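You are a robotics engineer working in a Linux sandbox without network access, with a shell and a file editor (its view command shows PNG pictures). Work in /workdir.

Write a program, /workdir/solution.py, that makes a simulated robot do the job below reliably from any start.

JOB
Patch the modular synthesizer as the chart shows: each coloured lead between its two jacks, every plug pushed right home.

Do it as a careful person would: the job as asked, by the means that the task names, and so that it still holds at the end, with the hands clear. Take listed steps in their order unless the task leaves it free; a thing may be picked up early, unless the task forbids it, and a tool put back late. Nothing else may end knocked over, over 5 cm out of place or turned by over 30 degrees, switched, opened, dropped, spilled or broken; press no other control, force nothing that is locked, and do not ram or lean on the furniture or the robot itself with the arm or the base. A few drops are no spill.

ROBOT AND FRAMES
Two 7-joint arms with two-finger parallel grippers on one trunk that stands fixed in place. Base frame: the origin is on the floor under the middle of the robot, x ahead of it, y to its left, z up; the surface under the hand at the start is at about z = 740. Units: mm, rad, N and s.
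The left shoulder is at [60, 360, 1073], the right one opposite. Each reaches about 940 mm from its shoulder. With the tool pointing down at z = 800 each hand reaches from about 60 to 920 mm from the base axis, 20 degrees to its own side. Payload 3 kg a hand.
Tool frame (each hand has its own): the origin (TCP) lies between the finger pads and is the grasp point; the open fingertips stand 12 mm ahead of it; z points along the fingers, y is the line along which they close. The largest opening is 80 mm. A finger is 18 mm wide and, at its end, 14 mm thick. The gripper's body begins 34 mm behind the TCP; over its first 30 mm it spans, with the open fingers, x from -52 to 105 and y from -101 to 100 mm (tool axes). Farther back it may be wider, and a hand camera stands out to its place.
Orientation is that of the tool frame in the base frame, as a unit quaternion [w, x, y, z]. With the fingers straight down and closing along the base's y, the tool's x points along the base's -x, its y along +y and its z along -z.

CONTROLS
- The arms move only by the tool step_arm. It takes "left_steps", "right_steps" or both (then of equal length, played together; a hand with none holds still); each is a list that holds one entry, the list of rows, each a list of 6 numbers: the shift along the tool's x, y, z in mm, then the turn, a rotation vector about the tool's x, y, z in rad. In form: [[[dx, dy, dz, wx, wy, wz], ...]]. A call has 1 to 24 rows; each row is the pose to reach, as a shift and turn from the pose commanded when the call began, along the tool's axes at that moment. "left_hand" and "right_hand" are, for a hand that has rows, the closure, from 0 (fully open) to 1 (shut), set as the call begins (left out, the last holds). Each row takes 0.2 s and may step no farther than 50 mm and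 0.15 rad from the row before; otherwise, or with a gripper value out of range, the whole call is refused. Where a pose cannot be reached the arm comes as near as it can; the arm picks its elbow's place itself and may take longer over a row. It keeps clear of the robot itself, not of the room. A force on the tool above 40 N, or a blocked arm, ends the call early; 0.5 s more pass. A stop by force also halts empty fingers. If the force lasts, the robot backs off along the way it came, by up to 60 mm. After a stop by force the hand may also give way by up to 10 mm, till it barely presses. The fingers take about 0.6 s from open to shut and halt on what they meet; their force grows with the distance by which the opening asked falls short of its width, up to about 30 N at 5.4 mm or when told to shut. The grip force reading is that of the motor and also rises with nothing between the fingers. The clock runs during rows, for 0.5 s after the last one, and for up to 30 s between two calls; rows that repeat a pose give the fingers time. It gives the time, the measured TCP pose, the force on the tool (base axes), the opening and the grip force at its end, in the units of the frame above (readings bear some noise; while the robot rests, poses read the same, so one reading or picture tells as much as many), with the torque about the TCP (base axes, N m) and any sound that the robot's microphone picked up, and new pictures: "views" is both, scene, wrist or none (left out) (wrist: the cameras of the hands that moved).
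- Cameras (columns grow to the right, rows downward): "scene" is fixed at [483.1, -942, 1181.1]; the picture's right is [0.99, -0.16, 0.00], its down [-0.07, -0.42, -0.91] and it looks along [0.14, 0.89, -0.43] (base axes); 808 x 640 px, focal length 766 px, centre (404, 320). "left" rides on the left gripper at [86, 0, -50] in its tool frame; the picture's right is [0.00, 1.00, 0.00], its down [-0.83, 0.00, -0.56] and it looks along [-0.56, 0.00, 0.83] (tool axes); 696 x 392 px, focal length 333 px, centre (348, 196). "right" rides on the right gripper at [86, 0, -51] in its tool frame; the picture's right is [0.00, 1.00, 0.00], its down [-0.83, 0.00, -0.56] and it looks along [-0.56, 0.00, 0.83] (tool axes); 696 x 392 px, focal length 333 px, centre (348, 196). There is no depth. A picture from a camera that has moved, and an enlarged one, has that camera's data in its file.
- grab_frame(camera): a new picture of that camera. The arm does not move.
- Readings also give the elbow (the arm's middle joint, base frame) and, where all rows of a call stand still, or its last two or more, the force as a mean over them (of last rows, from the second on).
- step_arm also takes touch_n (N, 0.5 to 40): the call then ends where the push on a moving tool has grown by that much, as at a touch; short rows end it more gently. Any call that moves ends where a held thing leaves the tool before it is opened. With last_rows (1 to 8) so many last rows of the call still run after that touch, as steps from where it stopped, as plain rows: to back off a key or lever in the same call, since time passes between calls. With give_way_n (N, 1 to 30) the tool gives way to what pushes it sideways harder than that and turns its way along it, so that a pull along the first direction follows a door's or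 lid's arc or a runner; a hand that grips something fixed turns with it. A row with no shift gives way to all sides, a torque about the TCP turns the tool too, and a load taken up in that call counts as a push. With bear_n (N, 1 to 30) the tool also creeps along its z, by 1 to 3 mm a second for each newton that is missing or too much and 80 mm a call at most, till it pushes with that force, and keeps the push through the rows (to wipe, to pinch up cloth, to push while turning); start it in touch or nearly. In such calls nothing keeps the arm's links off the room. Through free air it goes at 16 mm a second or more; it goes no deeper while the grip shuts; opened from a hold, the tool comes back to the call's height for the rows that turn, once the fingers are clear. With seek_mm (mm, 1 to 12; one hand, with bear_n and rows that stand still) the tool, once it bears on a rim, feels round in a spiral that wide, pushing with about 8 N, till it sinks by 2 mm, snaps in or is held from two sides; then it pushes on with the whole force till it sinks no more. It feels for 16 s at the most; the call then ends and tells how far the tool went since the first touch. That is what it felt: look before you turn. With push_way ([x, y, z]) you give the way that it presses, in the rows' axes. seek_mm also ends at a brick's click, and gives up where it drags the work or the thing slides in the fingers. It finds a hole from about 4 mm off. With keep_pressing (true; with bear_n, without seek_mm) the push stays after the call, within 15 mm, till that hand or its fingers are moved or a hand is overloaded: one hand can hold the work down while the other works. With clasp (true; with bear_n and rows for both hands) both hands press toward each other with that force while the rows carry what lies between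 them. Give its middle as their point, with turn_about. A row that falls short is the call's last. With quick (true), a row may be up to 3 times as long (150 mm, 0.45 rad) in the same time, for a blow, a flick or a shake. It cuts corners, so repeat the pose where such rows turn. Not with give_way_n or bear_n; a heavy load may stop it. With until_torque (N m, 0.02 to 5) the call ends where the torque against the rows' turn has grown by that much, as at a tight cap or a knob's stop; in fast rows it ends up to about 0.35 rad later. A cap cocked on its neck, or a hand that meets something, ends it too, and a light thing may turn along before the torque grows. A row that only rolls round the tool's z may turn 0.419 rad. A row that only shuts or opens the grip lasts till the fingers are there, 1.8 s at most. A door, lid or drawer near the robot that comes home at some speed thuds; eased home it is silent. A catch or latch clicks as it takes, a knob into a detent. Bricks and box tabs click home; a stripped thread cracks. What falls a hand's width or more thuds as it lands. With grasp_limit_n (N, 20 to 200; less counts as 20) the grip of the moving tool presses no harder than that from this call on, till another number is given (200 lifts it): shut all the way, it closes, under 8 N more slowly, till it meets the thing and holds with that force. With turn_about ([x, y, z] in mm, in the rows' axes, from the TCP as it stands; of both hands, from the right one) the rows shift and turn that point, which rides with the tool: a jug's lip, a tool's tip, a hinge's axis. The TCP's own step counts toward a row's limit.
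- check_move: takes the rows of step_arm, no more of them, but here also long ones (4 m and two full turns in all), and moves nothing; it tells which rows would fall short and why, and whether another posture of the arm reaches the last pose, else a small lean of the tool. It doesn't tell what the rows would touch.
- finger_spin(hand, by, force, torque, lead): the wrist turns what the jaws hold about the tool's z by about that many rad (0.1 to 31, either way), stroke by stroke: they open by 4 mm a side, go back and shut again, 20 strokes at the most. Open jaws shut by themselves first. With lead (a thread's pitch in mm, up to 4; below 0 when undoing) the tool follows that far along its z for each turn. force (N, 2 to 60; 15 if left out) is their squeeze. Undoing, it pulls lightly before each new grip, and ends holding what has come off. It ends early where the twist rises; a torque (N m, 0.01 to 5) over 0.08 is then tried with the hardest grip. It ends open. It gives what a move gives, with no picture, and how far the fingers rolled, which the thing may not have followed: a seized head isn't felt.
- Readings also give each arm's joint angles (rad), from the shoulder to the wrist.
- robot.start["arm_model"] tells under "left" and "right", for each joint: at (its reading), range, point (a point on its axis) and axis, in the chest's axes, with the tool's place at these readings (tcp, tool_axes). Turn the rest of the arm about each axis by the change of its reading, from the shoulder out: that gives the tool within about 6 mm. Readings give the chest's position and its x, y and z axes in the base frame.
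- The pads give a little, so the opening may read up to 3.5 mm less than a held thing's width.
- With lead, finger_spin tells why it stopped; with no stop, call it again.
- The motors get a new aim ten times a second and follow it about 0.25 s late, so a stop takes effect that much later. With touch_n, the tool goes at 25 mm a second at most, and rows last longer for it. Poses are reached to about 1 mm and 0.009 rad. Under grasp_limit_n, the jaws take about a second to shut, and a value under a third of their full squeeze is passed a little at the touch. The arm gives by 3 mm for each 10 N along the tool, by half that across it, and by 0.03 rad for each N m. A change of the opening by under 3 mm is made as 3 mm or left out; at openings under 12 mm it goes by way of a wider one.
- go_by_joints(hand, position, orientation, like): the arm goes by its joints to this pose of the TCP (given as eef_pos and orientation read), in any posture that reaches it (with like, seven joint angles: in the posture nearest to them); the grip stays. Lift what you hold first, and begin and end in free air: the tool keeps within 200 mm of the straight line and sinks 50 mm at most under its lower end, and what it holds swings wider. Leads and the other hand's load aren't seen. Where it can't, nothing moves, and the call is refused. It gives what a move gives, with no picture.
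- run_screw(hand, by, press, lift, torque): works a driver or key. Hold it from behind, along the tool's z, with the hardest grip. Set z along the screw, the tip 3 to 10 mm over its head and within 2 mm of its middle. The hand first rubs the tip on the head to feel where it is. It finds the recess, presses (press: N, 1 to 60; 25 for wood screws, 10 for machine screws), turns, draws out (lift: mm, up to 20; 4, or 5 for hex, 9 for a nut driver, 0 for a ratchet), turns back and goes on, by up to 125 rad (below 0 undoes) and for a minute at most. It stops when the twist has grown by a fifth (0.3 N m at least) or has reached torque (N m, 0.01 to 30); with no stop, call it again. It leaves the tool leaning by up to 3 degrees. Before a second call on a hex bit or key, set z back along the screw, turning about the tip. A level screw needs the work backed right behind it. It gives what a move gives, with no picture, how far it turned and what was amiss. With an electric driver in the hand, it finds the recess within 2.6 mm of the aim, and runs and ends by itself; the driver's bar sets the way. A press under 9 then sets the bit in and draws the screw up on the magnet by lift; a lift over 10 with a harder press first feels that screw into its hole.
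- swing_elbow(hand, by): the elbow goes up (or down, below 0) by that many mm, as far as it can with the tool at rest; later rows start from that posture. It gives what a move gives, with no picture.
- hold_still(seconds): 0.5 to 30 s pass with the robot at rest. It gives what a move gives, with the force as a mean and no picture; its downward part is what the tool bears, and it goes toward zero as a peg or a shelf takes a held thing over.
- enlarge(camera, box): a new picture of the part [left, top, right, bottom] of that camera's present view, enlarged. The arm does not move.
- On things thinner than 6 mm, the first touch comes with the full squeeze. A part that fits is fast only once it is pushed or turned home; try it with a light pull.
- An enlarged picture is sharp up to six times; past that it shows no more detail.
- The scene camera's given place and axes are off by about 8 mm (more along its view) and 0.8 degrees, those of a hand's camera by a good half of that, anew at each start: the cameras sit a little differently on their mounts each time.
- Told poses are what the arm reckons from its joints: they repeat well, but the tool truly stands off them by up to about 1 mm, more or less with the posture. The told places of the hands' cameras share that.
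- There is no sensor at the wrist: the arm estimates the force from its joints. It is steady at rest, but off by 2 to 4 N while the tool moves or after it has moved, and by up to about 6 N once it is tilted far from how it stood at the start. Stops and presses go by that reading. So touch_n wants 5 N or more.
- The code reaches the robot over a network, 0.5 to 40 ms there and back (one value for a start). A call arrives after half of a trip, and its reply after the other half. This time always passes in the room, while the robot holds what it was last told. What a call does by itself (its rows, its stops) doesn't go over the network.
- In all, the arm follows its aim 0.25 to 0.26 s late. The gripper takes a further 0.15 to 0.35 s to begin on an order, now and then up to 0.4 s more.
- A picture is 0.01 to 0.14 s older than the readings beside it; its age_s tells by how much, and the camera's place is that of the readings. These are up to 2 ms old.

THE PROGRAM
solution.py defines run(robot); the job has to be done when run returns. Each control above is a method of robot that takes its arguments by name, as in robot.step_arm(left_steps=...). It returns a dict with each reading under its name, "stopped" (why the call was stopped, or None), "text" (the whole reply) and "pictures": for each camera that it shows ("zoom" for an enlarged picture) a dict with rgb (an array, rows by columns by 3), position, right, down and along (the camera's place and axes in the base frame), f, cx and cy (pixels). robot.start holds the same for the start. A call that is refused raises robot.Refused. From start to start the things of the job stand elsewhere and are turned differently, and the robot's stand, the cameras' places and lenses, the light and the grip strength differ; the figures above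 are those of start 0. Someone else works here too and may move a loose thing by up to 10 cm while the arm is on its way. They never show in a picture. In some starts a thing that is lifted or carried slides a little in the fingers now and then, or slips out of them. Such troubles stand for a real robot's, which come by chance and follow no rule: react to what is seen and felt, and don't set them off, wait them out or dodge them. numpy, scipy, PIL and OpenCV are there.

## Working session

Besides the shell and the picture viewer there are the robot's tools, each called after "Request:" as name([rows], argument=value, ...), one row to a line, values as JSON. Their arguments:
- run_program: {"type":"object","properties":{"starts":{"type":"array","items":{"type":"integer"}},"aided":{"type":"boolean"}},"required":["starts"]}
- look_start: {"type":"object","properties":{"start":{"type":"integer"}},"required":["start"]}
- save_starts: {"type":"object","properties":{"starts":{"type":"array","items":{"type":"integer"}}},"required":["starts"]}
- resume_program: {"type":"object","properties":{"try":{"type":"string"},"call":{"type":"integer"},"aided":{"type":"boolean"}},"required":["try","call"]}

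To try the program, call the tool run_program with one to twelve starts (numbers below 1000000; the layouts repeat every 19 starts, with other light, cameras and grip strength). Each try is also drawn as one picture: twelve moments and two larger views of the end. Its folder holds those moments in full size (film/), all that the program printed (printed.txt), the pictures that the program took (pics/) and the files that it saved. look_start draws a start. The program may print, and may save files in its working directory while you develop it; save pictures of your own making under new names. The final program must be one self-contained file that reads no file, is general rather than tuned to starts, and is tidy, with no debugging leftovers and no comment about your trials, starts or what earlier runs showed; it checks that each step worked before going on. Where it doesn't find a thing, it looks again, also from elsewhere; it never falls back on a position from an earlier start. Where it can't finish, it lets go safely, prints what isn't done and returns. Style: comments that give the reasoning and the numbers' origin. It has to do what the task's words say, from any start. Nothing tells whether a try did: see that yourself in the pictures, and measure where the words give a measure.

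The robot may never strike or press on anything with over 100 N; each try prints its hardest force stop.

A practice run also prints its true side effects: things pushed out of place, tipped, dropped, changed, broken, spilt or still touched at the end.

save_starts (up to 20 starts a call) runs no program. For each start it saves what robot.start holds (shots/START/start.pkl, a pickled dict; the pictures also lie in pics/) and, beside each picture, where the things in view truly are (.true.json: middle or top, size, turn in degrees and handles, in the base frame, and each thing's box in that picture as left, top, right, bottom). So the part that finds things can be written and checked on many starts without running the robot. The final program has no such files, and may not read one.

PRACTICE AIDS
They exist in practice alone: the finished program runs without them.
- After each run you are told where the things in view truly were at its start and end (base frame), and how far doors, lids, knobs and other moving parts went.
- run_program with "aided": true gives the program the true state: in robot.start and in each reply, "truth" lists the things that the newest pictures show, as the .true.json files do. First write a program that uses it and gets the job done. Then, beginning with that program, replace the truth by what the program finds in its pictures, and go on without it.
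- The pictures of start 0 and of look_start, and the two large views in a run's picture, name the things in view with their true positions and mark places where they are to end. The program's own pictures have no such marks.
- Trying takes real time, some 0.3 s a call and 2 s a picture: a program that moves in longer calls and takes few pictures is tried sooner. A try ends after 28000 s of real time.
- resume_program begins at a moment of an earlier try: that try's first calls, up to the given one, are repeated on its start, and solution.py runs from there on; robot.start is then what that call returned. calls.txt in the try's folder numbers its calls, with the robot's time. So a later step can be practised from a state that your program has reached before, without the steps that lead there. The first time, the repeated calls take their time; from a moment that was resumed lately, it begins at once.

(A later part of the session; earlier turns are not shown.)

```bash
cd /workdir; ls; wc -l src/*; cat dev/build.sh; cat dev/x2.py; cat dev/f.sh
```

```text
__pycache__
dev
pics
runs
shots
solution.py
src
start0
   86 src/a_head.py
   91 src/b_view.py
  168 src/c_panel.py
   67 src/d_chart.py
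  182 src/e_plug.py
  252 src/f_hands.py
  111 src/g_scene.py
  736 src/h_job.py
 1693 total
#!/bin/bash
# build.sh [extra files]: solution.py = src + extras; with no extras the log lines are stripped
cd /workdir
if [ $# -eq 0 ]; then cat src/[a-z]_*.py | grep -v '^ *\(log\|snap\)(' > solution.py
else cat src/[a-z]_*.py > solution.py; for f in "$@"; do cat dev/$f.py >> solution.py; done; fi
python3 -m py_compile solution.py && wc -l solution.py
for _n in ("insert",): _after(_n)
MAX_ROUNDS = 24
f () 
{ 
    awk -v a=$2 -v b=$3 '/^    c[0-9]+ /{n=substr($1,2)+0; if(n>=a&&n<=b)print}' runs/$1/log.txt | sed -E 's/q=\[[^]]*\]//; s/t=[0-9.]+ //; s/\{.(left|right)_hand.: [0-9.]+\}//; s/stopped (in row [0-9]+ )?\((left|right) hand\): //; s/the force on the tool changed by as much as was asked.*/TOUCH/; s/ +/ /g' | cut -c1-120
}
```

```bash
cd /workdir; cat src/a_head.py src/f_hands.py src/g_scene.py
```

```text
"""Patch the modular synthesizer as its chart shows.

A plug lies on the table but has to go in upright, between neighbours 34 mm away, and only a hand
that holds it from behind has room for that. So one hand (the giver) picks the plug up by its front
end and holds it out, and the other (the inserter) takes it along its axis and pushes it home.

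Lengths are in mm, forces in N and angles in degrees; places are in the base frame unless said.
"""
import contextlib
import itertools

import cv2
import numpy as np
from scipy.optimize import least_squares
from scipy.spatial import cKDTree
from scipy.spatial.transform import Rotation

# The synthesizer, from the middle of its front row of jacks: x to its back, y to its left.
# The jacks stand on a 34 mm grid in two rows 36 mm apart, each in a dark ring.
JACKS = {
    "SEQ CLOCK": (0, 187), "SEQ GATE": (0, 153), "SEQ PITCH": (36, 187),
    "OSC PITCH": (36, 119), "OSC SINE": (36, 85), "OSC RAMP": (0, 85),
    "ENV GATE": (0, 51), "ENV OUT": (36, 17), "LFO SINE": (0, -17), "LFO SQUARE": (36, -51),
    "FILTER IN": (36, -85), "FILTER CUTOFF": (0, -85), "FILTER OUT": (0, -119),
    "AMP LEVEL": (36, -153), "AMP OUT": (36, -187), "AMP IN": (0, -187),
}
JACK_XY = np.array(list(JACKS.values()), float)
RING_RADIUS = 6.2
CASE_X, CASE_Y, CASE_HEIGHT, KNOBS_X = (-24.0, 112.0), 218.0, 52.0, 95.0
TABLE_Z = 740.0  # from the task; the panel's measured height refines it

# A plug, measured back from the front face of its body: pin ahead, then body, sleeve and cord.
PIN, BODY, SLEEVE = 14.0, 26.0, 10.0
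BODY_RADIUS, CORD_RADIUS, CORD_LENGTH = 5.45, 2.0, 296.0
HUES = {"red": 0, "orange": 24, "yellow": 47, "green": 138, "blue": 222, "purple": 270}

HANDS = ("left", "right")
OTHER = {"left": "right", "right": "left"}
SIDE = {"left": 1.0, "right": -1.0}
UP = np.array([0.0, 0.0, 1.0])
DOWN = np.diag([-1.0, 1.0, -1.0])  # fingers down, camera toward the robot


class Trouble(Exception):
    """A step did not work; the caller looks again and tries anew."""


# ---------------------------------------------------------------------------- geometry

def unit(v):
    v = np.asarray(v, float)
    return v / np.maximum(np.linalg.norm(v, axis=-1, keepdims=True), 1e-9)


def turn(axis, degrees):
    return Rotation.from_euler(axis, degrees, degrees=True).as_matrix()


def from_rotvec(vector):
    return Rotation.from_rotvec(vector).as_matrix()


def to_rotvec(matrix):
    return Rotation.from_matrix(matrix).as_rotvec()


def heading(v):
    return np.degrees(np.arctan2(v[1], v[0]))


def level(degrees):
    """The level unit vector with this heading."""
    return turn("z", degrees)[:, 0]


def wrap(degrees):
    return (degrees + 180.0) % 360.0 - 180.0


def at_height(point, z):
    return np.array([point[0], point[1], z], float)


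def upright(yaw, lean=0.0):
    """Fingers down, turned by yaw; a lean of 34 makes the hand's camera look straight down."""
    return turn("z", yaw) @ turn("y", lean) @ DOWN


# ---------------------------------------------------------------------------- the arms

FINGERTIP = 12.0  # ahead of the TCP
HOME_FORCE = 18.0  # takes a plug that has snapped in to its stop; it slides in the pads at about 23


def hand_boxes(opening):
    """The gripper as boxes (low, high) in tool axes: fingers, their cranks, body, box, camera."""
    gap = opening / 2
    boxes = [((-9, gap, -12), (9, gap + 14, 12)), ((-11, gap + 4, -36), (11, gap + 28, -8))]
    boxes += [((low[0], -high[1], low[2]), (high[0], -low[1], high[2])) for low, high in boxes]
    boxes += [((-24, -101, -46), (24, 101, -34)), ((-33, -103, -110), (33, 103, -46)),
              ((-52, -22, -110), (-30, 22, -48)), ((68, -17, -70), (106, 17, -34))]
    return np.array(boxes, float)


UNDERSIDE = np.vstack([np.linspace((x, low[1], high[2]), (x, high[1], high[2]), 25)
                       for low, high in hand_boxes(40) for x in np.linspace(low[0], high[0], 5)])


class Chain:
    """One arm's joints, from the robot's model of it."""

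    def __init__(self, start, hand):
        model = start["arm_model"][hand]
        self.home, self.limits = np.array(model["at"]), np.transpose(model["range"])
        self.points = np.vstack([model["point"], model["tcp"]]) + start["chest position"]
        self.hinges, self.axes = unit(model["axis"]), np.transpose(model["tool_axes"])

    def tool(self, angles):
        place, turned = self.points[0], np.eye(3)
        turns = from_rotvec(self.hinges * (angles - self.home)[:, None])
        for own, link in zip(turns, np.diff(self.points, axis=0)):
            turned = turned @ own
            place = place + turned @ link
        return place, turned @ self.axes

    def elbow_up(self, place, axes):
        """Joint angles for a pose with the upper arm hardly rolled, which keeps the elbow up and in."""
        def misses(angles):
            tool = self.tool(angles)
            return [*(tool[0] - place), *300 * to_rotvec(tool[1] @ axes.T), 20 * (angles[2] - 0.25)]

        return least_squares(misses, self.home, bounds=self.limits).x


class Arms:
    """The robot's controls in terms of poses in the base frame."""

    def __init__(self, robot):
        self.robot, self.state, self.heard = robot, dict(robot.start), []
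        self.wall = 500.0  # the y of the wall on the left; taken as near till it has been seen
        self.strain = {}  # for a hand that presses, how far its aim lies beyond where it stands
        self.mount = {hand: np.zeros(6) for hand in HANDS}
        self.gain = {hand: np.ones(3) for hand in HANDS}
        self.lens = {hand: self.view(hand, robot.start["pictures"][hand]) for hand in HANDS}
        self.chain = {hand: Chain(robot.start, hand) for hand in HANDS}
        self.shoulder = {hand: self.chain[hand].points[0] for hand in HANDS}

    def call(self, control, **arguments):
        reply = getattr(self.robot, control)(**arguments)
        self.state.update(reply)
        self.heard += [line for line in reply["text"].splitlines() if line.startswith("heard")]
        return reply

    def count(self, sound):
        """How often this sound has been heard so far."""
        return sum(sound in line for line in self.heard)

    def pose(self, hand):
        w, x, y, z = self.state[hand + "_orientation"]
        place = np.array(self.state[hand + "_eef_pos"], float)
        return place, Rotation.from_quat([x, y, z, w]).as_matrix()

    def force(self, hand):
        return np.array(self.state[hand + "_wrist_force"], float)

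    def opening(self, hand):
        return self.state[hand + "_opening"]

    def view(self, hand, picture):
        solids = [(*self.pose(other), low - 1, high + 1) for other in HANDS
                  for low, high in hand_boxes(self.opening(other))[:7 if other == hand else 8]]
        return View(picture, hand, self.pose(hand), self.mount[hand], self.gain[hand], solids)

    def look(self, hand, at=None, width=None):
        """A picture of the hand's camera; with at, an enlarged one about width mm wide there."""
        if at is None:
            return self.view(hand, self.call("grab_frame", camera=hand)["pictures"][hand])
        lens = self.lens[hand]
        lens.remount(self.mount[hand])
        place, axes = self.pose(hand)
        point = lens.tool[0] + lens.tool[1] @ ((at - place) @ axes)
        depth = max((point - lens.place) @ lens.axes[:, 2], 1.0)
        return self.enlarge(hand, lens.project(point), width * lens.f / depth)

    def enlarge(self, hand, pixel, width):
        size = np.array(self.lens[hand].rgb.shape[1::-1])
        half = size * np.clip(width / size[0], 1 / 6, 0.95) / 2
        middle = np.clip(pixel, half, size - half)
        box = [int(round(side)) for side in (*(middle - half), *(middle + half))]
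        return self.view(hand, self.call("enlarge", camera=hand, box=box)["pictures"]["zoom"])

    def attitude(self, hand, place, axes):
        """An orientation as a tilt from straight down and a twist that the last joint can follow.

        That joint turns 164 degrees either way from where the camera points 45 degrees outward of
        the shoulder, so the twist is counted from there. Also returns how far off that it is.
        """
        sine = np.cross(-UP, axes[:, 2])
        tilt = unit(sine) * np.arctan2(np.linalg.norm(sine), -axes[2, 2])
        twist = heading(-(from_rotvec(tilt).T @ axes)[:, 0])
        middle = heading(place - 207 * axes[:, 2] - self.shoulder[hand]) - 45 * SIDE[hand]
        return tilt, middle + wrap(twist - middle), abs(wrap(twist - middle))

    def spare_reach(self, hand, place, axes):
        """How many mm the pose lies inside the hand's reach; below 0 if it can't be taken.

        From the arm's model: the wrist is 207 mm behind the TCP and 88 mm off the tool's axis, and
        the elbow lets it be 215 to 719 mm from the shoulder.
        """
        to_flange = place - 207 * axes[:, 2] - self.shoulder[hand]
        outward = unit(to_flange - (to_flange @ axes[:, 2]) * axes[:, 2])
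        span = np.linalg.norm(to_flange - 88 * outward)
        return min(712 - span, span - 250, 3 * (156 - self.attitude(hand, place, axes)[2]))

    def within_reach(self, hand, place, axes=None):
        """The place, drawn in toward the shoulder as far as the hand needs; axes None keeps them."""
        place, axes = np.array(place, float), self.pose(hand)[1] if axes is None else axes
        while np.linalg.norm(place - 207 * axes[:, 2] - self.shoulder[hand]) > 760:
            place += 10 * unit(self.shoulder[hand] - place)
        return place

    def move(self, goals, speed=200.0, opening=None, **options):
        """Take hands along straight lines to goals, {hand: (place, axes)}; axes None keeps them.

        Returns whether the move was ended by the touch that the options asked for.
        """
        paths, rows = {}, 1.0
        self.relax(*goals)
        for hand, (place, axes) in goals.items():
            start, start_axes = self.pose(hand)
            tilt, twist, _ = self.attitude(hand, start, start_axes)
            end = self.attitude(hand, place, start_axes if axes is None else axes)
            shift, swing, spin = place - start, end[0] - tilt, end[1] - twist
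            if axes is None or abs(wrap(spin)) < 8:
                spin = wrap(spin)
            paths[hand] = (start, shift, tilt, swing, twist, spin)
            rows = max(rows, np.linalg.norm(shift) / (0.2 * speed),
                       np.hypot(np.linalg.norm(swing), np.radians(spin)) / 0.125)
        calls = int(np.ceil(rows / 21))
        count = int(np.ceil(rows / calls))
        # Easing in and out keeps a hanging lead from swinging, and the last picture sharp.
        shares = np.cumsum([0.3, 0.7] + [1.0] * (count - 2) + [0.7, 0.3] if count > 1 else [1.0])
        for part in range(calls):
            steps = {}
            for hand, (start, shift, tilt, swing, twist, spin) in paths.items():
                place, axes = self.pose(hand)
                steps[hand] = [
                    [*(start + s * shift - place) @ axes,
                     *to_rotvec(axes.T @ from_rotvec(tilt + s * swing) @ upright(twist + s * spin))]
                    for s in (part + shares / shares[-1]) / calls]
            if self.step(steps, opening, **options):
                return True
            # The forearm touches the wall with the elbow 90 mm from it. Up is also in.
            if "left" in goals and self.state["left_elbow"][1] > max(self.wall - 150, 400):
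                self.call("swing_elbow", hand="left", by=150)
        for hand, (place, _) in goals.items():
            if np.linalg.norm(self.pose(hand)[0] - place) > 15:
                raise Trouble(f"the {hand} hand fell short of its goal")
        return False

    def step(self, steps, opening=None, pressing=False, **options):
        """Play rows, {hand: rows}. Returns whether they were ended by a touch that was expected."""
        for hand, rows in steps.items():
            options[hand + "_steps"] = [np.array(rows, float).tolist()]
            if opening is not None:
                options[hand + "_hand"] = float(1 - opening / 80)
        stopped = self.call("step_arm", **options)["stopped"]
        # Hard on hard, a touch can peak at the force limit before it is felt.
        if stopped and not ("force on the tool" in stopped and (pressing or "touch_n" in options)):
            raise Trouble(stopped)
        return bool(stopped)

    def go(self, hand, place, axes=None, **options):
        return self.move({hand: (np.array(place, float), axes)}, **options)

    def by_joints(self, hand, place, axes, angles):
        """Go to a pose by the joints, in the posture nearest to angles. Returns whether it could."""
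        x, y, z, w = Rotation.from_matrix(axes).as_quat()
        try:
            reply = self.call("go_by_joints", hand=hand, position=list(place),
                              orientation=[w, x, y, z], like=list(angles))
        except self.robot.Refused:
            log("NOTE refused")
            return False
        if reply["stopped"]:
            raise Trouble(reply["stopped"])
        return True

    def unwind(self, hand, place, axes):
        """Go to a pose with the elbow up: a straight move that tilts the hand swings it outward."""
        self.relax(hand)
        start, goal = self.state[hand + "_joint angles"], self.chain[hand].elbow_up(place, axes)
        lowest = min(self.pose(hand)[0][2], place[2]) - 20
        if self.by_joints(hand, place, axes, goal):
            return
        # A long way round for the wrist may be refused whole, yet be taken in parts.
        for angles in np.linspace(start, goal, 4)[1:3]:
            between = self.chain[hand].tool(angles)
            if between[0][2] > lowest:
                self.by_joints(hand, *between, angles)
        if not self.by_joints(hand, place, axes, goal):
            self.go(hand, place, axes, speed=150)

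    def touch_down(self, hand, place):
        """Down to a place just above something hard, and slowly on; either part ends at a touch."""
        if not self.go(hand, place + 2.5 * UP, speed=18, touch_n=6):
            self.go(hand, place - 1.5 * UP, speed=4, touch_n=6)

    def grip(self, hand, opening):
        self.relax(hand)
        self.step({hand: [np.zeros(6)] * 2}, opening)
        return self.opening(hand)

    def press(self, hand, force, travel, unloaded):
        """Push straight down till the force has grown by that much from its unloaded reading.

        The push ends early if the hand sinks by more than travel, and stays till the hand is next
        moved. The arm gives about 1 mm to 2 N, but aslant, and the side force that comes of it
        would jam a plug; so each step also goes a little with the side force.
        """
        start, axes = self.pose(hand)
        aim, snaps = start.copy(), self.count("snap")
        for _ in range(25):
            load = self.force(hand) - unloaded
            missing = (force if self.count("snap") == snaps else HOME_FORCE) - load[2]
            if missing < 0 or start[2] - self.pose(hand)[0][2] > travel:
                break
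            shift = np.append(0.2 * load[:2], -np.clip((14 - load[2]) / 3, 1.5, 3.5))
            self.strain.pop(hand, None)  # a stop by force takes the strain away
            if self.step({hand: [[*shift @ axes, 0, 0, 0]] * 2}, pressing=True):
                break
            aim += shift
            self.strain[hand] = aim - self.pose(hand)[0]

    def relax(self, *hands):
        for hand in set(hands) & set(self.strain):
            back = -self.strain.pop(hand) @ self.pose(hand)[1]
            self.step({hand: [[*share * back, 0, 0, 0] for share in (0.5, 1.0)]})


# ---------------------------------------------------------------------------- the loose leads

class Scene:
    """What views from above show of the leads: the places each covers, and its lying plugs."""

    def __init__(self, views, panel, begun):
        self.views, self.panel, self.begun = views, panel, begun
        self.on_table, self.on_panel, self._plugs = {}, {}, {}
        for colour in HUES:
            low, high = [], []
            for view in views:
                pixels = np.argwhere(view.mask(colour))[:, ::-1]
                rays = np.array([view.on_plane(pixels, z) for z in
                                 np.linspace(panel.table + CORD_RADIUS, panel.z + CORD_RADIUS, 6)])
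                gaps = panel.distance(rays)
                low.append(rays[0][(gaps.min(0) > 3) & panel.in_work_area(rays[0])])
                high.append(rays[-1][gaps[-1] < -16])  # inside the cheeks, which are brown
            self.on_table[colour], self.on_panel[colour] = np.vstack(low), np.vstack(high)

    def plugs(self, colour):
        """The lead's plugs that lie on the table or the panel, each from the view that fits best."""
        if colour not in self._plugs:
            found = [plug for view in self.views for plug in find_plugs(view, colour, self.panel.table)
                     if self.panel.distance(plug.front) > 0 and self.panel.in_work_area(plug.front)]
            if self.lies_on_panel(colour):
                found += [plug for view in self.views for plug in find_plugs(view, colour, self.panel.z)
                          if self.panel.distance(plug.front) < -16 and plug.match > 0.75]
            self._plugs[colour] = []
            for plug in sorted(found, key=lambda plug: -plug.match):
                if all(np.linalg.norm(plug.middle - known.middle) > 18 for known in self._plugs[colour]):
                    self._plugs[colour].append(plug)
        return self._plugs[colour][:2]

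    def lies_on_panel(self, colour):
        return colour not in self.begun and len(self.on_panel[colour]) > 100  # pixels: 30 mm of cord

    def room(self, colour, points):
        """How near the other leads come to the points; more than 40 mm counts as 40."""
        others = np.vstack([self.on_table[other] for other in HUES if other != colour])
        if len(others) < 5:
            return 40.0
        # The fifth nearest, since single pixels may be grain.
        return min(cKDTree(others[:, :2]).query(np.atleast_2d(points)[:, :2], 5)[0][:, -1].min(), 40.0)

    def in_own_way(self, colour, grasp):
        """Whether another part of a lead that is not yet begun lies under or between the fingers."""
        offsets = self.on_table[colour] - grasp.point
        along, across = np.abs(offsets @ grasp.way), np.abs(offsets @ np.cross(UP, grasp.way))
        # Seen aslant, the part itself looks up to 6 mm wider; a plug's pin shows no colour.
        length, own = (10 + PIN, BODY_RADIUS + 6) if grasp.plug else (10, CORD_RADIUS + 5)
        near = (along < length) & (across > own) & (across < grasp.opening / 2 + 12)
        return colour not in self.begun and near.sum() > 12  # pixels: 3 mm of cord

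    def meets_case(self, colour):
        """Whether the lead comes so close to the case that it may run on underneath."""
        return (self.panel.distance(self.on_table[colour]) < 12).sum() > 3


def find_wall(view, z):
    """The y at which the table ends on the left; a wall stands there, within the elbow's reach."""
    x = view.place[0]  # the camera looks straight down
    points = grid((x - 100, x + 60), (470, 700), z, 2.0)
    profile = np.median(view.sample(view.brightness(), points), axis=0)
    profile = profile[view.inside(points, 2).all(0)]
    steps = np.abs(profile[4:] - profile[:-4])
    return points[0, steps.argmax() + 2 if steps.max() > 0.1 else len(profile) - 1, 1]


def cord_near(points, point):
    """The middle and the way of the stretch of cord within 12 mm of point, or None."""
    near = points[np.linalg.norm(points - point, axis=1) < 12]
    if len(near) < 12:
        return None
    _, spread, ways = np.linalg.svd(near - near.mean(0), full_matrices=False)
    return (near.mean(0), ways[0]) if spread[0] > 1.8 * spread[1] else None


class Grasp:
    """Fingers down round a point of a lead over a floor; way is where the camera's side then points.

    A skew turns the hand away from that. It needs a wider opening, and the closing jaws then turn
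    the lead into line.
    """

    def __init__(self, hand, point, way, skew, floor, radius=CORD_RADIUS):
        self.hand, self.skew, self.floor, self.plug, self.back = hand, skew, floor, None, None
        self.point, self.way = np.array(point, float), unit(at_height(way, 0))
        # The hand leans with a tipped plug, up to where its camera comes near the table.
        slope = np.degrees(np.arcsin(way[2]))
        self.axes = upright(heading(-self.way) + skew, np.clip(slope, -15, 15) * (abs(slope) > 6))
        self.opening = 20 + 22 * np.tan(np.radians(abs(skew)))
        z, lowest = point[2] - radius + FINGERTIP, floor + np.abs(self.axes[2]) @ [9, 0, FINGERTIP]
        self.hovers = z > lowest + 3
        self.place = point + self.axes[:, 2] / self.axes[2, 2] * ((z if self.hovers else lowest) - point[2])

    def footprint(self):
        half = self.opening / 2 + 14
        return self.place + grid((-9, 10), (-half, half + 1), 0, 3).reshape(-1, 3) @ self.axes.T


class PlugGrasp(Grasp):
    """A grasp this far back from a plug's front face, the camera on the pin's side (1) or not (-1)."""

    def __init__(self, hand, plug, back, facing, skew, floor):
        super().__init__(hand, plug.front - back * plug.way, facing * plug.way, skew, floor, BODY_RADIUS)
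        self.plug, self.back, self.facing = plug, back, facing

    def moved_to(self, plug, skew):
        return PlugGrasp(self.hand, plug, self.back, self.facing, skew, self.floor)
```

```bash
cd /workdir; sed -n 1,380p src/h_job.py
```

```text
# ---------------------------------------------------------------------------- the job

# The giver's fingers, 18 mm wide, cover this much of a plug's body; the inserter's tips stop
# 4.5 mm short of them, which is more than the two arms' errors together.
GIVER_COVER, FINGER_GAP = 8.5, 4.5
OFFER_TILT = 40.0  # of the offered plug from the vertical: both wrists stay well inside their range
TAKE_LEAN = 10.0  # of the inserter from the plug's axis: keeps its camera off the giver's body
HANG = 345.0  # over the table, a lead held by one plug hangs free
ROUNDS, TRIES_PER_LEAD = 60, 12


class Job:
    def __init__(self, robot):
        self.arms = Arms(robot)
        self.panel = self.plan = self.chart = self.scene = None
        self.seated = set()  # the jacks that have their plug
        self.colour = self.holder = self.grasp = None  # the lead in work, who has it, and from where
        self.freed = set()  # the leads that have been lifted, and so are not under the case
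        self.tries = dict.fromkeys(HUES, 0)  # rounds spent on each lead; two do it
        self.unplugged = dict.fromkeys(HUES, 0)
        self.missed = []  # the grasps that led to nothing since the last that did
        self.relaid = 0  # how often a lead was laid anew since the last plug went in
        self.chance = np.random.default_rng(0)
        self.doubt = False  # whether a plug that counts as in may not be
        self.checked = False  # whether the last look at the plugs found them all home

    # ------------------------------------------------------------------------ looking

    def look_from(self, place, yaw, lean, panel=None):
        """Both hands look from one pose, mirrored, if they reach it; yaw turns the camera outward."""
        origin, axes = (panel.origin, panel.axes) if panel else (np.zeros(3), np.eye(3))
        goals = {hand: (origin + axes @ np.multiply(place, [1, SIDE[hand], 1]),
                        axes @ upright(-SIDE[hand] * yaw, lean)) for hand in HANDS}
        goals = {hand: goal for hand, goal in goals.items() if self.arms.spare_reach(hand, *goal) > 0}
        if goals:
            self.arms.move(goals, 230, opening=0)  # shut fingers hide least
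        return [self.arms.look(hand) for hand in goals]

    def find_panel(self):
        """Find the jacks' pattern, then fit it and the cameras' mounts from nearer by."""
        arms, z = self.arms, TABLE_Z + CASE_HEIGHT
        rings = np.empty((0, 3))
        for place, lean in (((680, 200, 1030), 34), ((660, 150, 980), 10), ((540, 150, 980), 25),
                            ((720, 250, 980), 10)):
            for view in self.look_from(place, 0, lean):
                arms.gain[view.hand] = arms.gain[view.hand] * white_balance(view.rgb)
                rings = np.vstack([rings, find_rings(view, z, (400, 950), (-450, 450))])
            panel = match_panel(rings, z)
            if panel:
                break
        else:
            raise Trouble("the synthesizer was not found")
        # Different turns and leans are what tell a camera's mounting error from the panel's place.
        views = [view for pose in (((-40, 160, 110), 0, -10), ((10, 160, 130), 0, 30),
                                   ((10, 160, 120), 85, 10), ((10, 160, 140), 170, 30),
                                   ((30, 170, 110), 170, -5))
                 for view in self.look_from(*pose, panel)]
        for _ in range(2):  # with the mounts roughly known, rings farther off are recognised too
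            panel, mounts, misfit = calibrate(views, panel)
        if misfit > 0.5:  # pixels
            raise Trouble("the pictures of the panel do not agree")
        self.panel, self.plan, arms.mount = panel, panel_plan(views, panel), mounts

    def find_chart(self):
        """Read the chart: a reading with every colour stands, any other must come out twice."""
        readings = []
        for place, lean in (((-130, 160, 390), -22), ((-130, 200, 330), -30), ((-60, 150, 350), -15)):
            for view in self.look_from(place, 5, lean, self.panel):
                tiles = [self.arms.enlarge(view.hand, (column, 225), 278) for column in (170, 348, 526)]
                chart = read_chart(tiles)
                if chart and (len(chart) == len(HUES) or chart in readings):
                    self.chart = chart
                    return
                readings.append(chart)
        raise Trouble("the chart could not be read")

    def survey(self, colours):
        """Look over the table, from more and more places until each lead has shown a plug."""
        arms, views = self.arms, []
        x = np.clip(self.panel.origin[0] - 50, 560, 680)
        for number, pose in enumerate((((x, 260, 1050), 0, 34), ((620, 260, 1050), 0, 0),
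                                       ((440, 160, 1050), 0, 34), ((640, 330, 1000), 80, 25))):
            views += self.look_from(*pose)
            if number == 0:
                self.panel = track_panel(views, self.panel, self.plan)
                if self.scene is None:
                    arms.wall = find_wall(views[0], self.panel.table)
            begun = [colour for colour in self.chart if self.anchor(colour) is not None]
            self.scene = Scene(views, self.panel, begun)
            shown = [len(self.scene.plugs(colour)) for colour in colours]
            wanted = [len(self.open_jacks(colour)) if number == 0 else 1 for colour in colours]
            if np.all(np.array(shown) >= wanted):
                break

    # ------------------------------------------------------------------------ planning

    def open_jacks(self, colour):
        return [jack for jack in self.chart[colour] if jack not in self.seated]

    def anchor(self, colour):
        """The jack that holds one plug of this lead, or None."""
        return next((jack for jack in self.chart[colour] if jack in self.seated), None)

    def pinned(self, colour):
        return colour not in self.freed and self.scene.meets_case(colour)

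    def whim(self, colour):
        """A random cost for a lead that resists, so that one vain choice is not made for ever."""
        return self.chance.random() * np.clip(self.tries[colour] - 2, 0, 3)

    def clear(self, place, axes, gap=7):
        """Whether a hand on the table keeps off the wall, the case and the plugs that are in."""
        panel = self.panel
        if place[1] > self.arms.wall - 125:  # the forearm bulges that far
            return False
        if place[2] > panel.z and panel.distance(place) < 0:
            return panel.local(place)[0] < KNOBS_X - 30
        points = place + UNDERSIDE @ axes.T
        low = points[points[:, 2] < panel.z + BODY + SLEEVE + 10]
        return (np.all(panel.distance(points[points[:, 2] < panel.z + 7]) > gap)
                and all(np.all(np.linalg.norm((low - panel.jacks[jack])[:, :2], axis=1) > gap + BODY_RADIUS)
                        for jack in self.seated))

    def grasp_cost(self, colour, grasp):
        """The lower the better; infinite if the hand can't get there."""
        above = grasp.place + 80 * UP
        if (min(self.arms.spare_reach(grasp.hand, place, grasp.axes) for place in (grasp.place, above)) < 5
                or not self.clear(grasp.place, grasp.axes)):
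            return np.inf
        crowded = np.clip(6 - self.scene.room(colour, grasp.footprint()), 0, 4)
        crowded += 6 * self.scene.in_own_way(colour, grasp)
        missed = sum(np.linalg.norm(grasp.point - other.point) < 30 and grasp.back == other.back
                     for other in self.missed)
        cramped = max(grasp.place[1] - self.arms.wall + 180, -SIDE[grasp.hand] * grasp.place[1] - 60, 0)
        return abs(grasp.skew) / 20 + crowded + 3 * missed + cramped / 100

    def insertion_axes(self, hand, jack, cord_heading, way, spare=0):
        """How the hand best stands over a jack with the plug upright, or None if it can't.

        The cord leaves the fingers on the side away from the camera and should point to where the
        rest of the lead is. way is the plug's axis in the tool.
        """
        sine = np.cross(way, UP)
        lean = from_rotvec(unit(sine) * np.arcsin(np.linalg.norm(sine)))
        place = self.panel.jacks[jack] + 25 * UP
        best = (np.inf, None)
        for yaw in range(-180, 180, 10):
            axes = upright(yaw) @ lean
            twist = self.arms.attitude(hand, place, axes)[1]
            if self.arms.spare_reach(hand, place, axes) > spare and abs(twist - cord_heading) < best[0]:
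                best = (abs(twist - cord_heading), axes)
        return best[1]

    def cord_heading(self, hand, jack, anchor):
        """Where a plug's cord should point: to the robot, or a little in front of the other plug."""
        if anchor is None:
            return -SIDE[hand] * 180
        toward = heading(self.panel.jacks[anchor] - self.panel.jacks[jack])
        return toward + 30 * np.sign(toward)

    def best_way(self, colour, plugs, jacks, anchor):
        """The cheapest (cost, grasp, jack) that brings one of the plugs into one of the jacks."""
        best = (np.inf, None, None)
        for inserter, jack in itertools.product(HANDS, jacks):
            # The plug sits aslant in the hand, which adds reach; count on 7 of the 10 degrees.
            tight, too_far = (self.insertion_axes(inserter, jack, 0, turn("y", -lean)[:, 2], 5) is None
                              for lean in (0, 7))
            if too_far:
                continue
            # Working from the inserter's own side across, the cord trails behind its hand. And
            # from the front row, a first plug leaves more cord to reach the open table.
            other, = set(self.chart[colour]) - {jack}
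            outward = SIDE[inserter] * (JACK_XY[jack, 1] - JACK_XY[other, 1]) > 0
            awkward = (1.5 * tight + 0.5 * (outward != (anchor is None)) + 0.5 * self.whim(colour)
                       + 0.3 * (anchor is None and JACK_XY[jack, 0] > 0))
            for plug, skew in itertools.product(plugs, (0, 15, -15, 30, -30)):
                floor = self.panel.floor(plug.front)
                grasp = PlugGrasp(OTHER[inserter], plug, GIVER_COVER - 9, 1, skew, floor)
                cost = self.grasp_cost(colour, grasp) + awkward + 1 - plug.match
                best = min(best, (cost, grasp, jack), key=lambda way: way[0])
        return best

    def best_hold(self, colour):
        """The cheapest (cost, grasp) that gets hold of the lead at all, by a plug or by its cord."""
        grasps = [PlugGrasp(hand, plug, BODY / 2, facing, skew, self.panel.floor(plug.front))
                  for plug in self.scene.plugs(colour) for hand in HANDS for facing in (1, -1)
                  for skew in (0, 20, -20, 40, -40, 55, -55, 68, -68)]
        best = min(((self.grasp_cost(colour, grasp), grasp) for grasp in grasps),
                   key=lambda hold: hold[0], default=(np.inf, None))
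        if best[0] < 2 or self.anchor(colour) is not None:
            return best
        ends = [plug.middle for plug in self.scene.plugs(colour)]
        for points in (self.scene.on_table[colour], self.scene.on_panel[colour]):
            for point in points[::len(points) // 40 + 1]:
                stretch, floor = cord_near(points, point), self.panel.floor(point)
                # Held by its middle, a lead would come down with its plugs side by side.
                to_end = min((np.linalg.norm(point - end) for end in ends), default=70)
                awkward = 2 + abs(to_end - 70) / 50 + 2 * (floor > self.panel.table)
                for hand, sign, skew in itertools.product(HANDS, (1, -1), (0, 30, -30, 55, -55)):
                    if stretch:
                        grasp = Grasp(hand, stretch[0], sign * stretch[1], skew, floor)
                        best = min(best, (self.grasp_cost(colour, grasp) + awkward, grasp),
                                   key=lambda hold: hold[0])
        return best

    def landing(self, colour, anchor, hold=None):
        """The best place for a lead's loose plug while its other plug is in the jack anchor.

        There a giver can get it and, if given, the grasp hold can lay it down.
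        """
        other, = set(self.chart[colour]) - {anchor}
        best = (np.inf, None)
        for angle in np.arange(-50, 51, 10):
            way = level(180 + self.panel.yaw + angle)
            # The cord goes 50 mm up from the plug and 130 down, which leaves this much to lie flat.
            plug = Plug(at_height(self.panel.jacks[anchor] + 215 * way, self.panel.table + BODY_RADIUS), way)
            line = plug.front - np.arange(-40, 61, 10)[:, None] * way
            cost = (min(self.best_way(colour, [plug], [other], anchor)[0], 9)
                    + abs(angle) / 40 - self.scene.room(colour, line) / 10 + self.whim(colour))
            if hold:
                cost += min(self.grasp_cost(colour, hold.moved_to(plug, 0)), 20)
            best = min(best, (cost, plug), key=lambda landing: landing[0])
        return best[1]

    def choose(self, colours):
        """The lead to do next, with (grasp, jack); jack is None if it must be laid anew first.

        Loops hang forward over the front row, so that row is filled first. A lead that lies on the
        panel or under the case goes before all, and one with another lead across its plugs waits.
        """
        plans = []
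        for colour in colours:
            anchor = self.anchor(colour)
            cost, grasp, jack = self.best_way(colour, self.scene.plugs(colour),
                                              self.open_jacks(colour), anchor)
            if cost > 2.5:
                hold_cost, hold = self.best_hold(colour)
                hold_cost += 2 * self.relaid
                if hold_cost + 2.5 < cost:
                    cost, grasp, jack = hold_cost + 0.5, hold, None
            if cost > 8 and anchor is not None:
                grasp = None
            cost += 1.5 * sum(JACK_XY[jack, 0] > 0 for jack in self.chart[colour])
            cost += 0.7 * max(self.tries[colour] - 2, 0)
            cost -= 6 * self.scene.lies_on_panel(colour) + 2 * self.pinned(colour)
            plans.append((cost, colour, grasp, jack))
        return min(plans, key=lambda plan: plan[0])[1:]

    # ------------------------------------------------------------------------ picking up

    def park(self, hand):
        """Get an empty hand out of the other's way."""
        place = np.array([430, min(self.arms.wall - 170, 440) if hand == "left" else -470, 1150])
        if np.linalg.norm(self.arms.pose(hand)[0] - place) > 20:
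            self.arms.unwind(hand, place, upright(0, 10))

    def rise(self, hand, z):
        """Straight up out of whatever is round the fingers, then on to the height z."""
        arms = self.arms
        place = arms.pose(hand)[0]
        arms.go(hand, place + 45 * UP, speed=90)
        arms.go(hand, arms.within_reach(hand, at_height(place, z)), speed=150)

    def aim(self, colour, grasp):
        """Look from both sides of the grasp and correct it: the lead may have been moved meanwhile."""
        arms, hand, views = self.arms, grasp.hand, []
        for side in (-35, 35):
            place = arms.within_reach(hand, grasp.place + 70 * UP + side * grasp.axes[:, 1], grasp.axes)
            arms.go(hand, place, grasp.axes, opening=grasp.opening)
            views.append(arms.look(hand))
        if grasp.plug:
            plug = locate_plug(views, colour, grasp.plug, grasp.floor)
            grasp = plug and grasp.moved_to(plug, grasp.skew)
            log("    aimed", plug and (plug.front, plug.way * 57, round(plug.match, 2), grasp.hovers))
        else:
            points = [view.on_plane(np.argwhere(view.mask(colour))[:, ::-1], grasp.point[2]) for view in views]
            stretch = cord_near(np.vstack(points), grasp.point)
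            grasp = stretch and Grasp(hand, stretch[0], grasp.way, grasp.skew, grasp.floor)
        if not grasp:
            raise Trouble(f"the {colour} lead is not where it was")
        if not self.clear(grasp.place, grasp.axes, 3):
            raise Trouble(f"the {colour} lead is too close to the case")
        return grasp

    def straddle(self, colour, grasp):
        """Bring the open fingers down, one on each side of the lead.

        If one of them lands on something, as on the lead's other plug, they come down in front of
        the pin instead and slide back along the plug, which pushes its neighbour away.
        """
        arms, hand = self.arms, grasp.hand
        past_pin = grasp.back + PIN + 9 + 8 if grasp.plug else None  # half a finger, and 8 to spare
        for run_up in (0, past_pin, past_pin + 25) if grasp.plug else (0,):
            grasp = self.aim(colour, grasp)
            place = grasp.place + (run_up and run_up * unit(at_height(grasp.plug.way, 0)))
            if not self.clear(place, grasp.axes, 3):
                break
            arms.go(hand, place + 45 * UP, grasp.axes, speed=110)
            arms.go(hand, place + 15 * UP, speed=80)
            arms.touch_down(hand, place + 1.5 * grasp.hovers * UP)
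            z = arms.pose(hand)[0][2]
            if z < place[2] + 2.4:  # on a cord it would be 4 mm
                if run_up:
                    arms.go(hand, at_height(place, z + 1.2), speed=25)
                    arms.go(hand, at_height(grasp.place, z + 1.2), speed=30)
                return grasp
        raise Trouble(f"the fingers find no room beside the {colour} lead")

    def pick(self, colour, grasp):
        """Take hold of a lead, and lift it unless its other plug is in. Returns the grasp as made."""
        arms, hand = self.arms, grasp.hand
        self.park(OTHER[hand])
        arms.go(hand, grasp.place + 190 * UP, grasp.axes)  # over the loops that stand on the panel
        self.missed.append(grasp)
        grasp = self.straddle(colour, grasp)
        width = arms.grip(hand, 0)
        if not (8.5 if grasp.plug else 0.7) < width < 12.5:
            arms.grip(hand, grasp.opening)
            raise Trouble(f"the fingers closed to {width:.1f} mm, which is not the {colour} lead")
        self.holder, self.grasp = hand, grasp
        if self.pinned(colour) and grasp.floor < self.panel.z - 10:
            self.hold_case(OTHER[hand], grasp.place)
            self.draw_out(grasp)
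            self.lift(hand, stay=True)
            self.withdraw(OTHER[hand])
        if self.anchor(colour) is None:
            self.lift(hand)
        self.freed.add(colour)
        return grasp

    def hold_case(self, hand, beside):
        """Press the case down, since a cord that is caught under it can drag it along.

        The shut fingers go behind the jacks or between their rows, on a seam of the 68 mm modules
        that is a hand's breadth away from the other hand, which is at beside.
        """
        arms, panel, axes = self.arms, self.panel, upright(self.panel.yaw)
        for x, y in itertools.product((65, 18), (0, 68, 136)):
            spot = panel.origin + panel.axes @ [x, SIDE[hand] * y, FINGERTIP]
            if (SIDE[hand] * (spot[1] - beside[1]) > 200 and arms.spare_reach(hand, spot, axes) > 10
                    and all(np.linalg.norm(spot - panel.jacks[jack]) > 32 for jack in self.seated)):
                arms.go(hand, arms.within_reach(hand, spot + 150 * UP, axes), axes, opening=0)
                arms.go(hand, spot + 8 * UP, speed=90)
                unloaded = arms.force(hand)
                arms.touch_down(hand, spot)
                arms.press(hand, 14, 4, unloaded)
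                return

    def draw_out(self, grasp):
        """Draw a lead out from under the case, low and along its plug: across, the grip is weak."""
        arms, hand = self.arms, grasp.hand
        start = arms.pose(hand)[0] + 14 * UP  # over the other leads' plugs
        away = heading(grasp.way) if grasp.plug and grasp.way[0] < 0 else 180
        best = (-np.inf, start)
        for swerve in (0, 15, -15, 30, -30, 50, -50):
            # Pulled by one end, a loop 130 mm deep needs twice that.
            for length in range(20, 261, 20):
                place = start + length * level(away + swerve)
                if not (self.clear(place, grasp.axes) and place[0] > 260
                        and min(SIDE[hand] * start[1] - 20, 40) < SIDE[hand] * place[1] < 520
                        and arms.spare_reach(hand, place, grasp.axes) > -30):
                    break
                best = max(best, (length - abs(swerve), place), key=lambda pull: pull[0])
        arms.go(hand, start, speed=60)
        arms.go(hand, best[1], speed=90)

    def lift(self, hand, stay=False):
        """Lift a lead till it hangs free and, unless told to stay, bring it in front of the case."""
        arms = self.arms
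        x, y, _ = arms.pose(hand)[0]
        y = SIDE[hand] * np.clip(SIDE[hand] * y, -80, 450)
        place = arms.within_reach(hand, (max(x, 420), y, self.panel.table + HANG))
        front = min(place[0], self.panel.jacks[:, 0].min() - 100)
        for goal in (place,) if stay else (place, (front, *place[1:])):
            if np.linalg.norm(arms.pose(hand)[0] - goal) > 10:
                arms.go(hand, goal, speed=150)

    def put_down(self, hand, place, axes):
```

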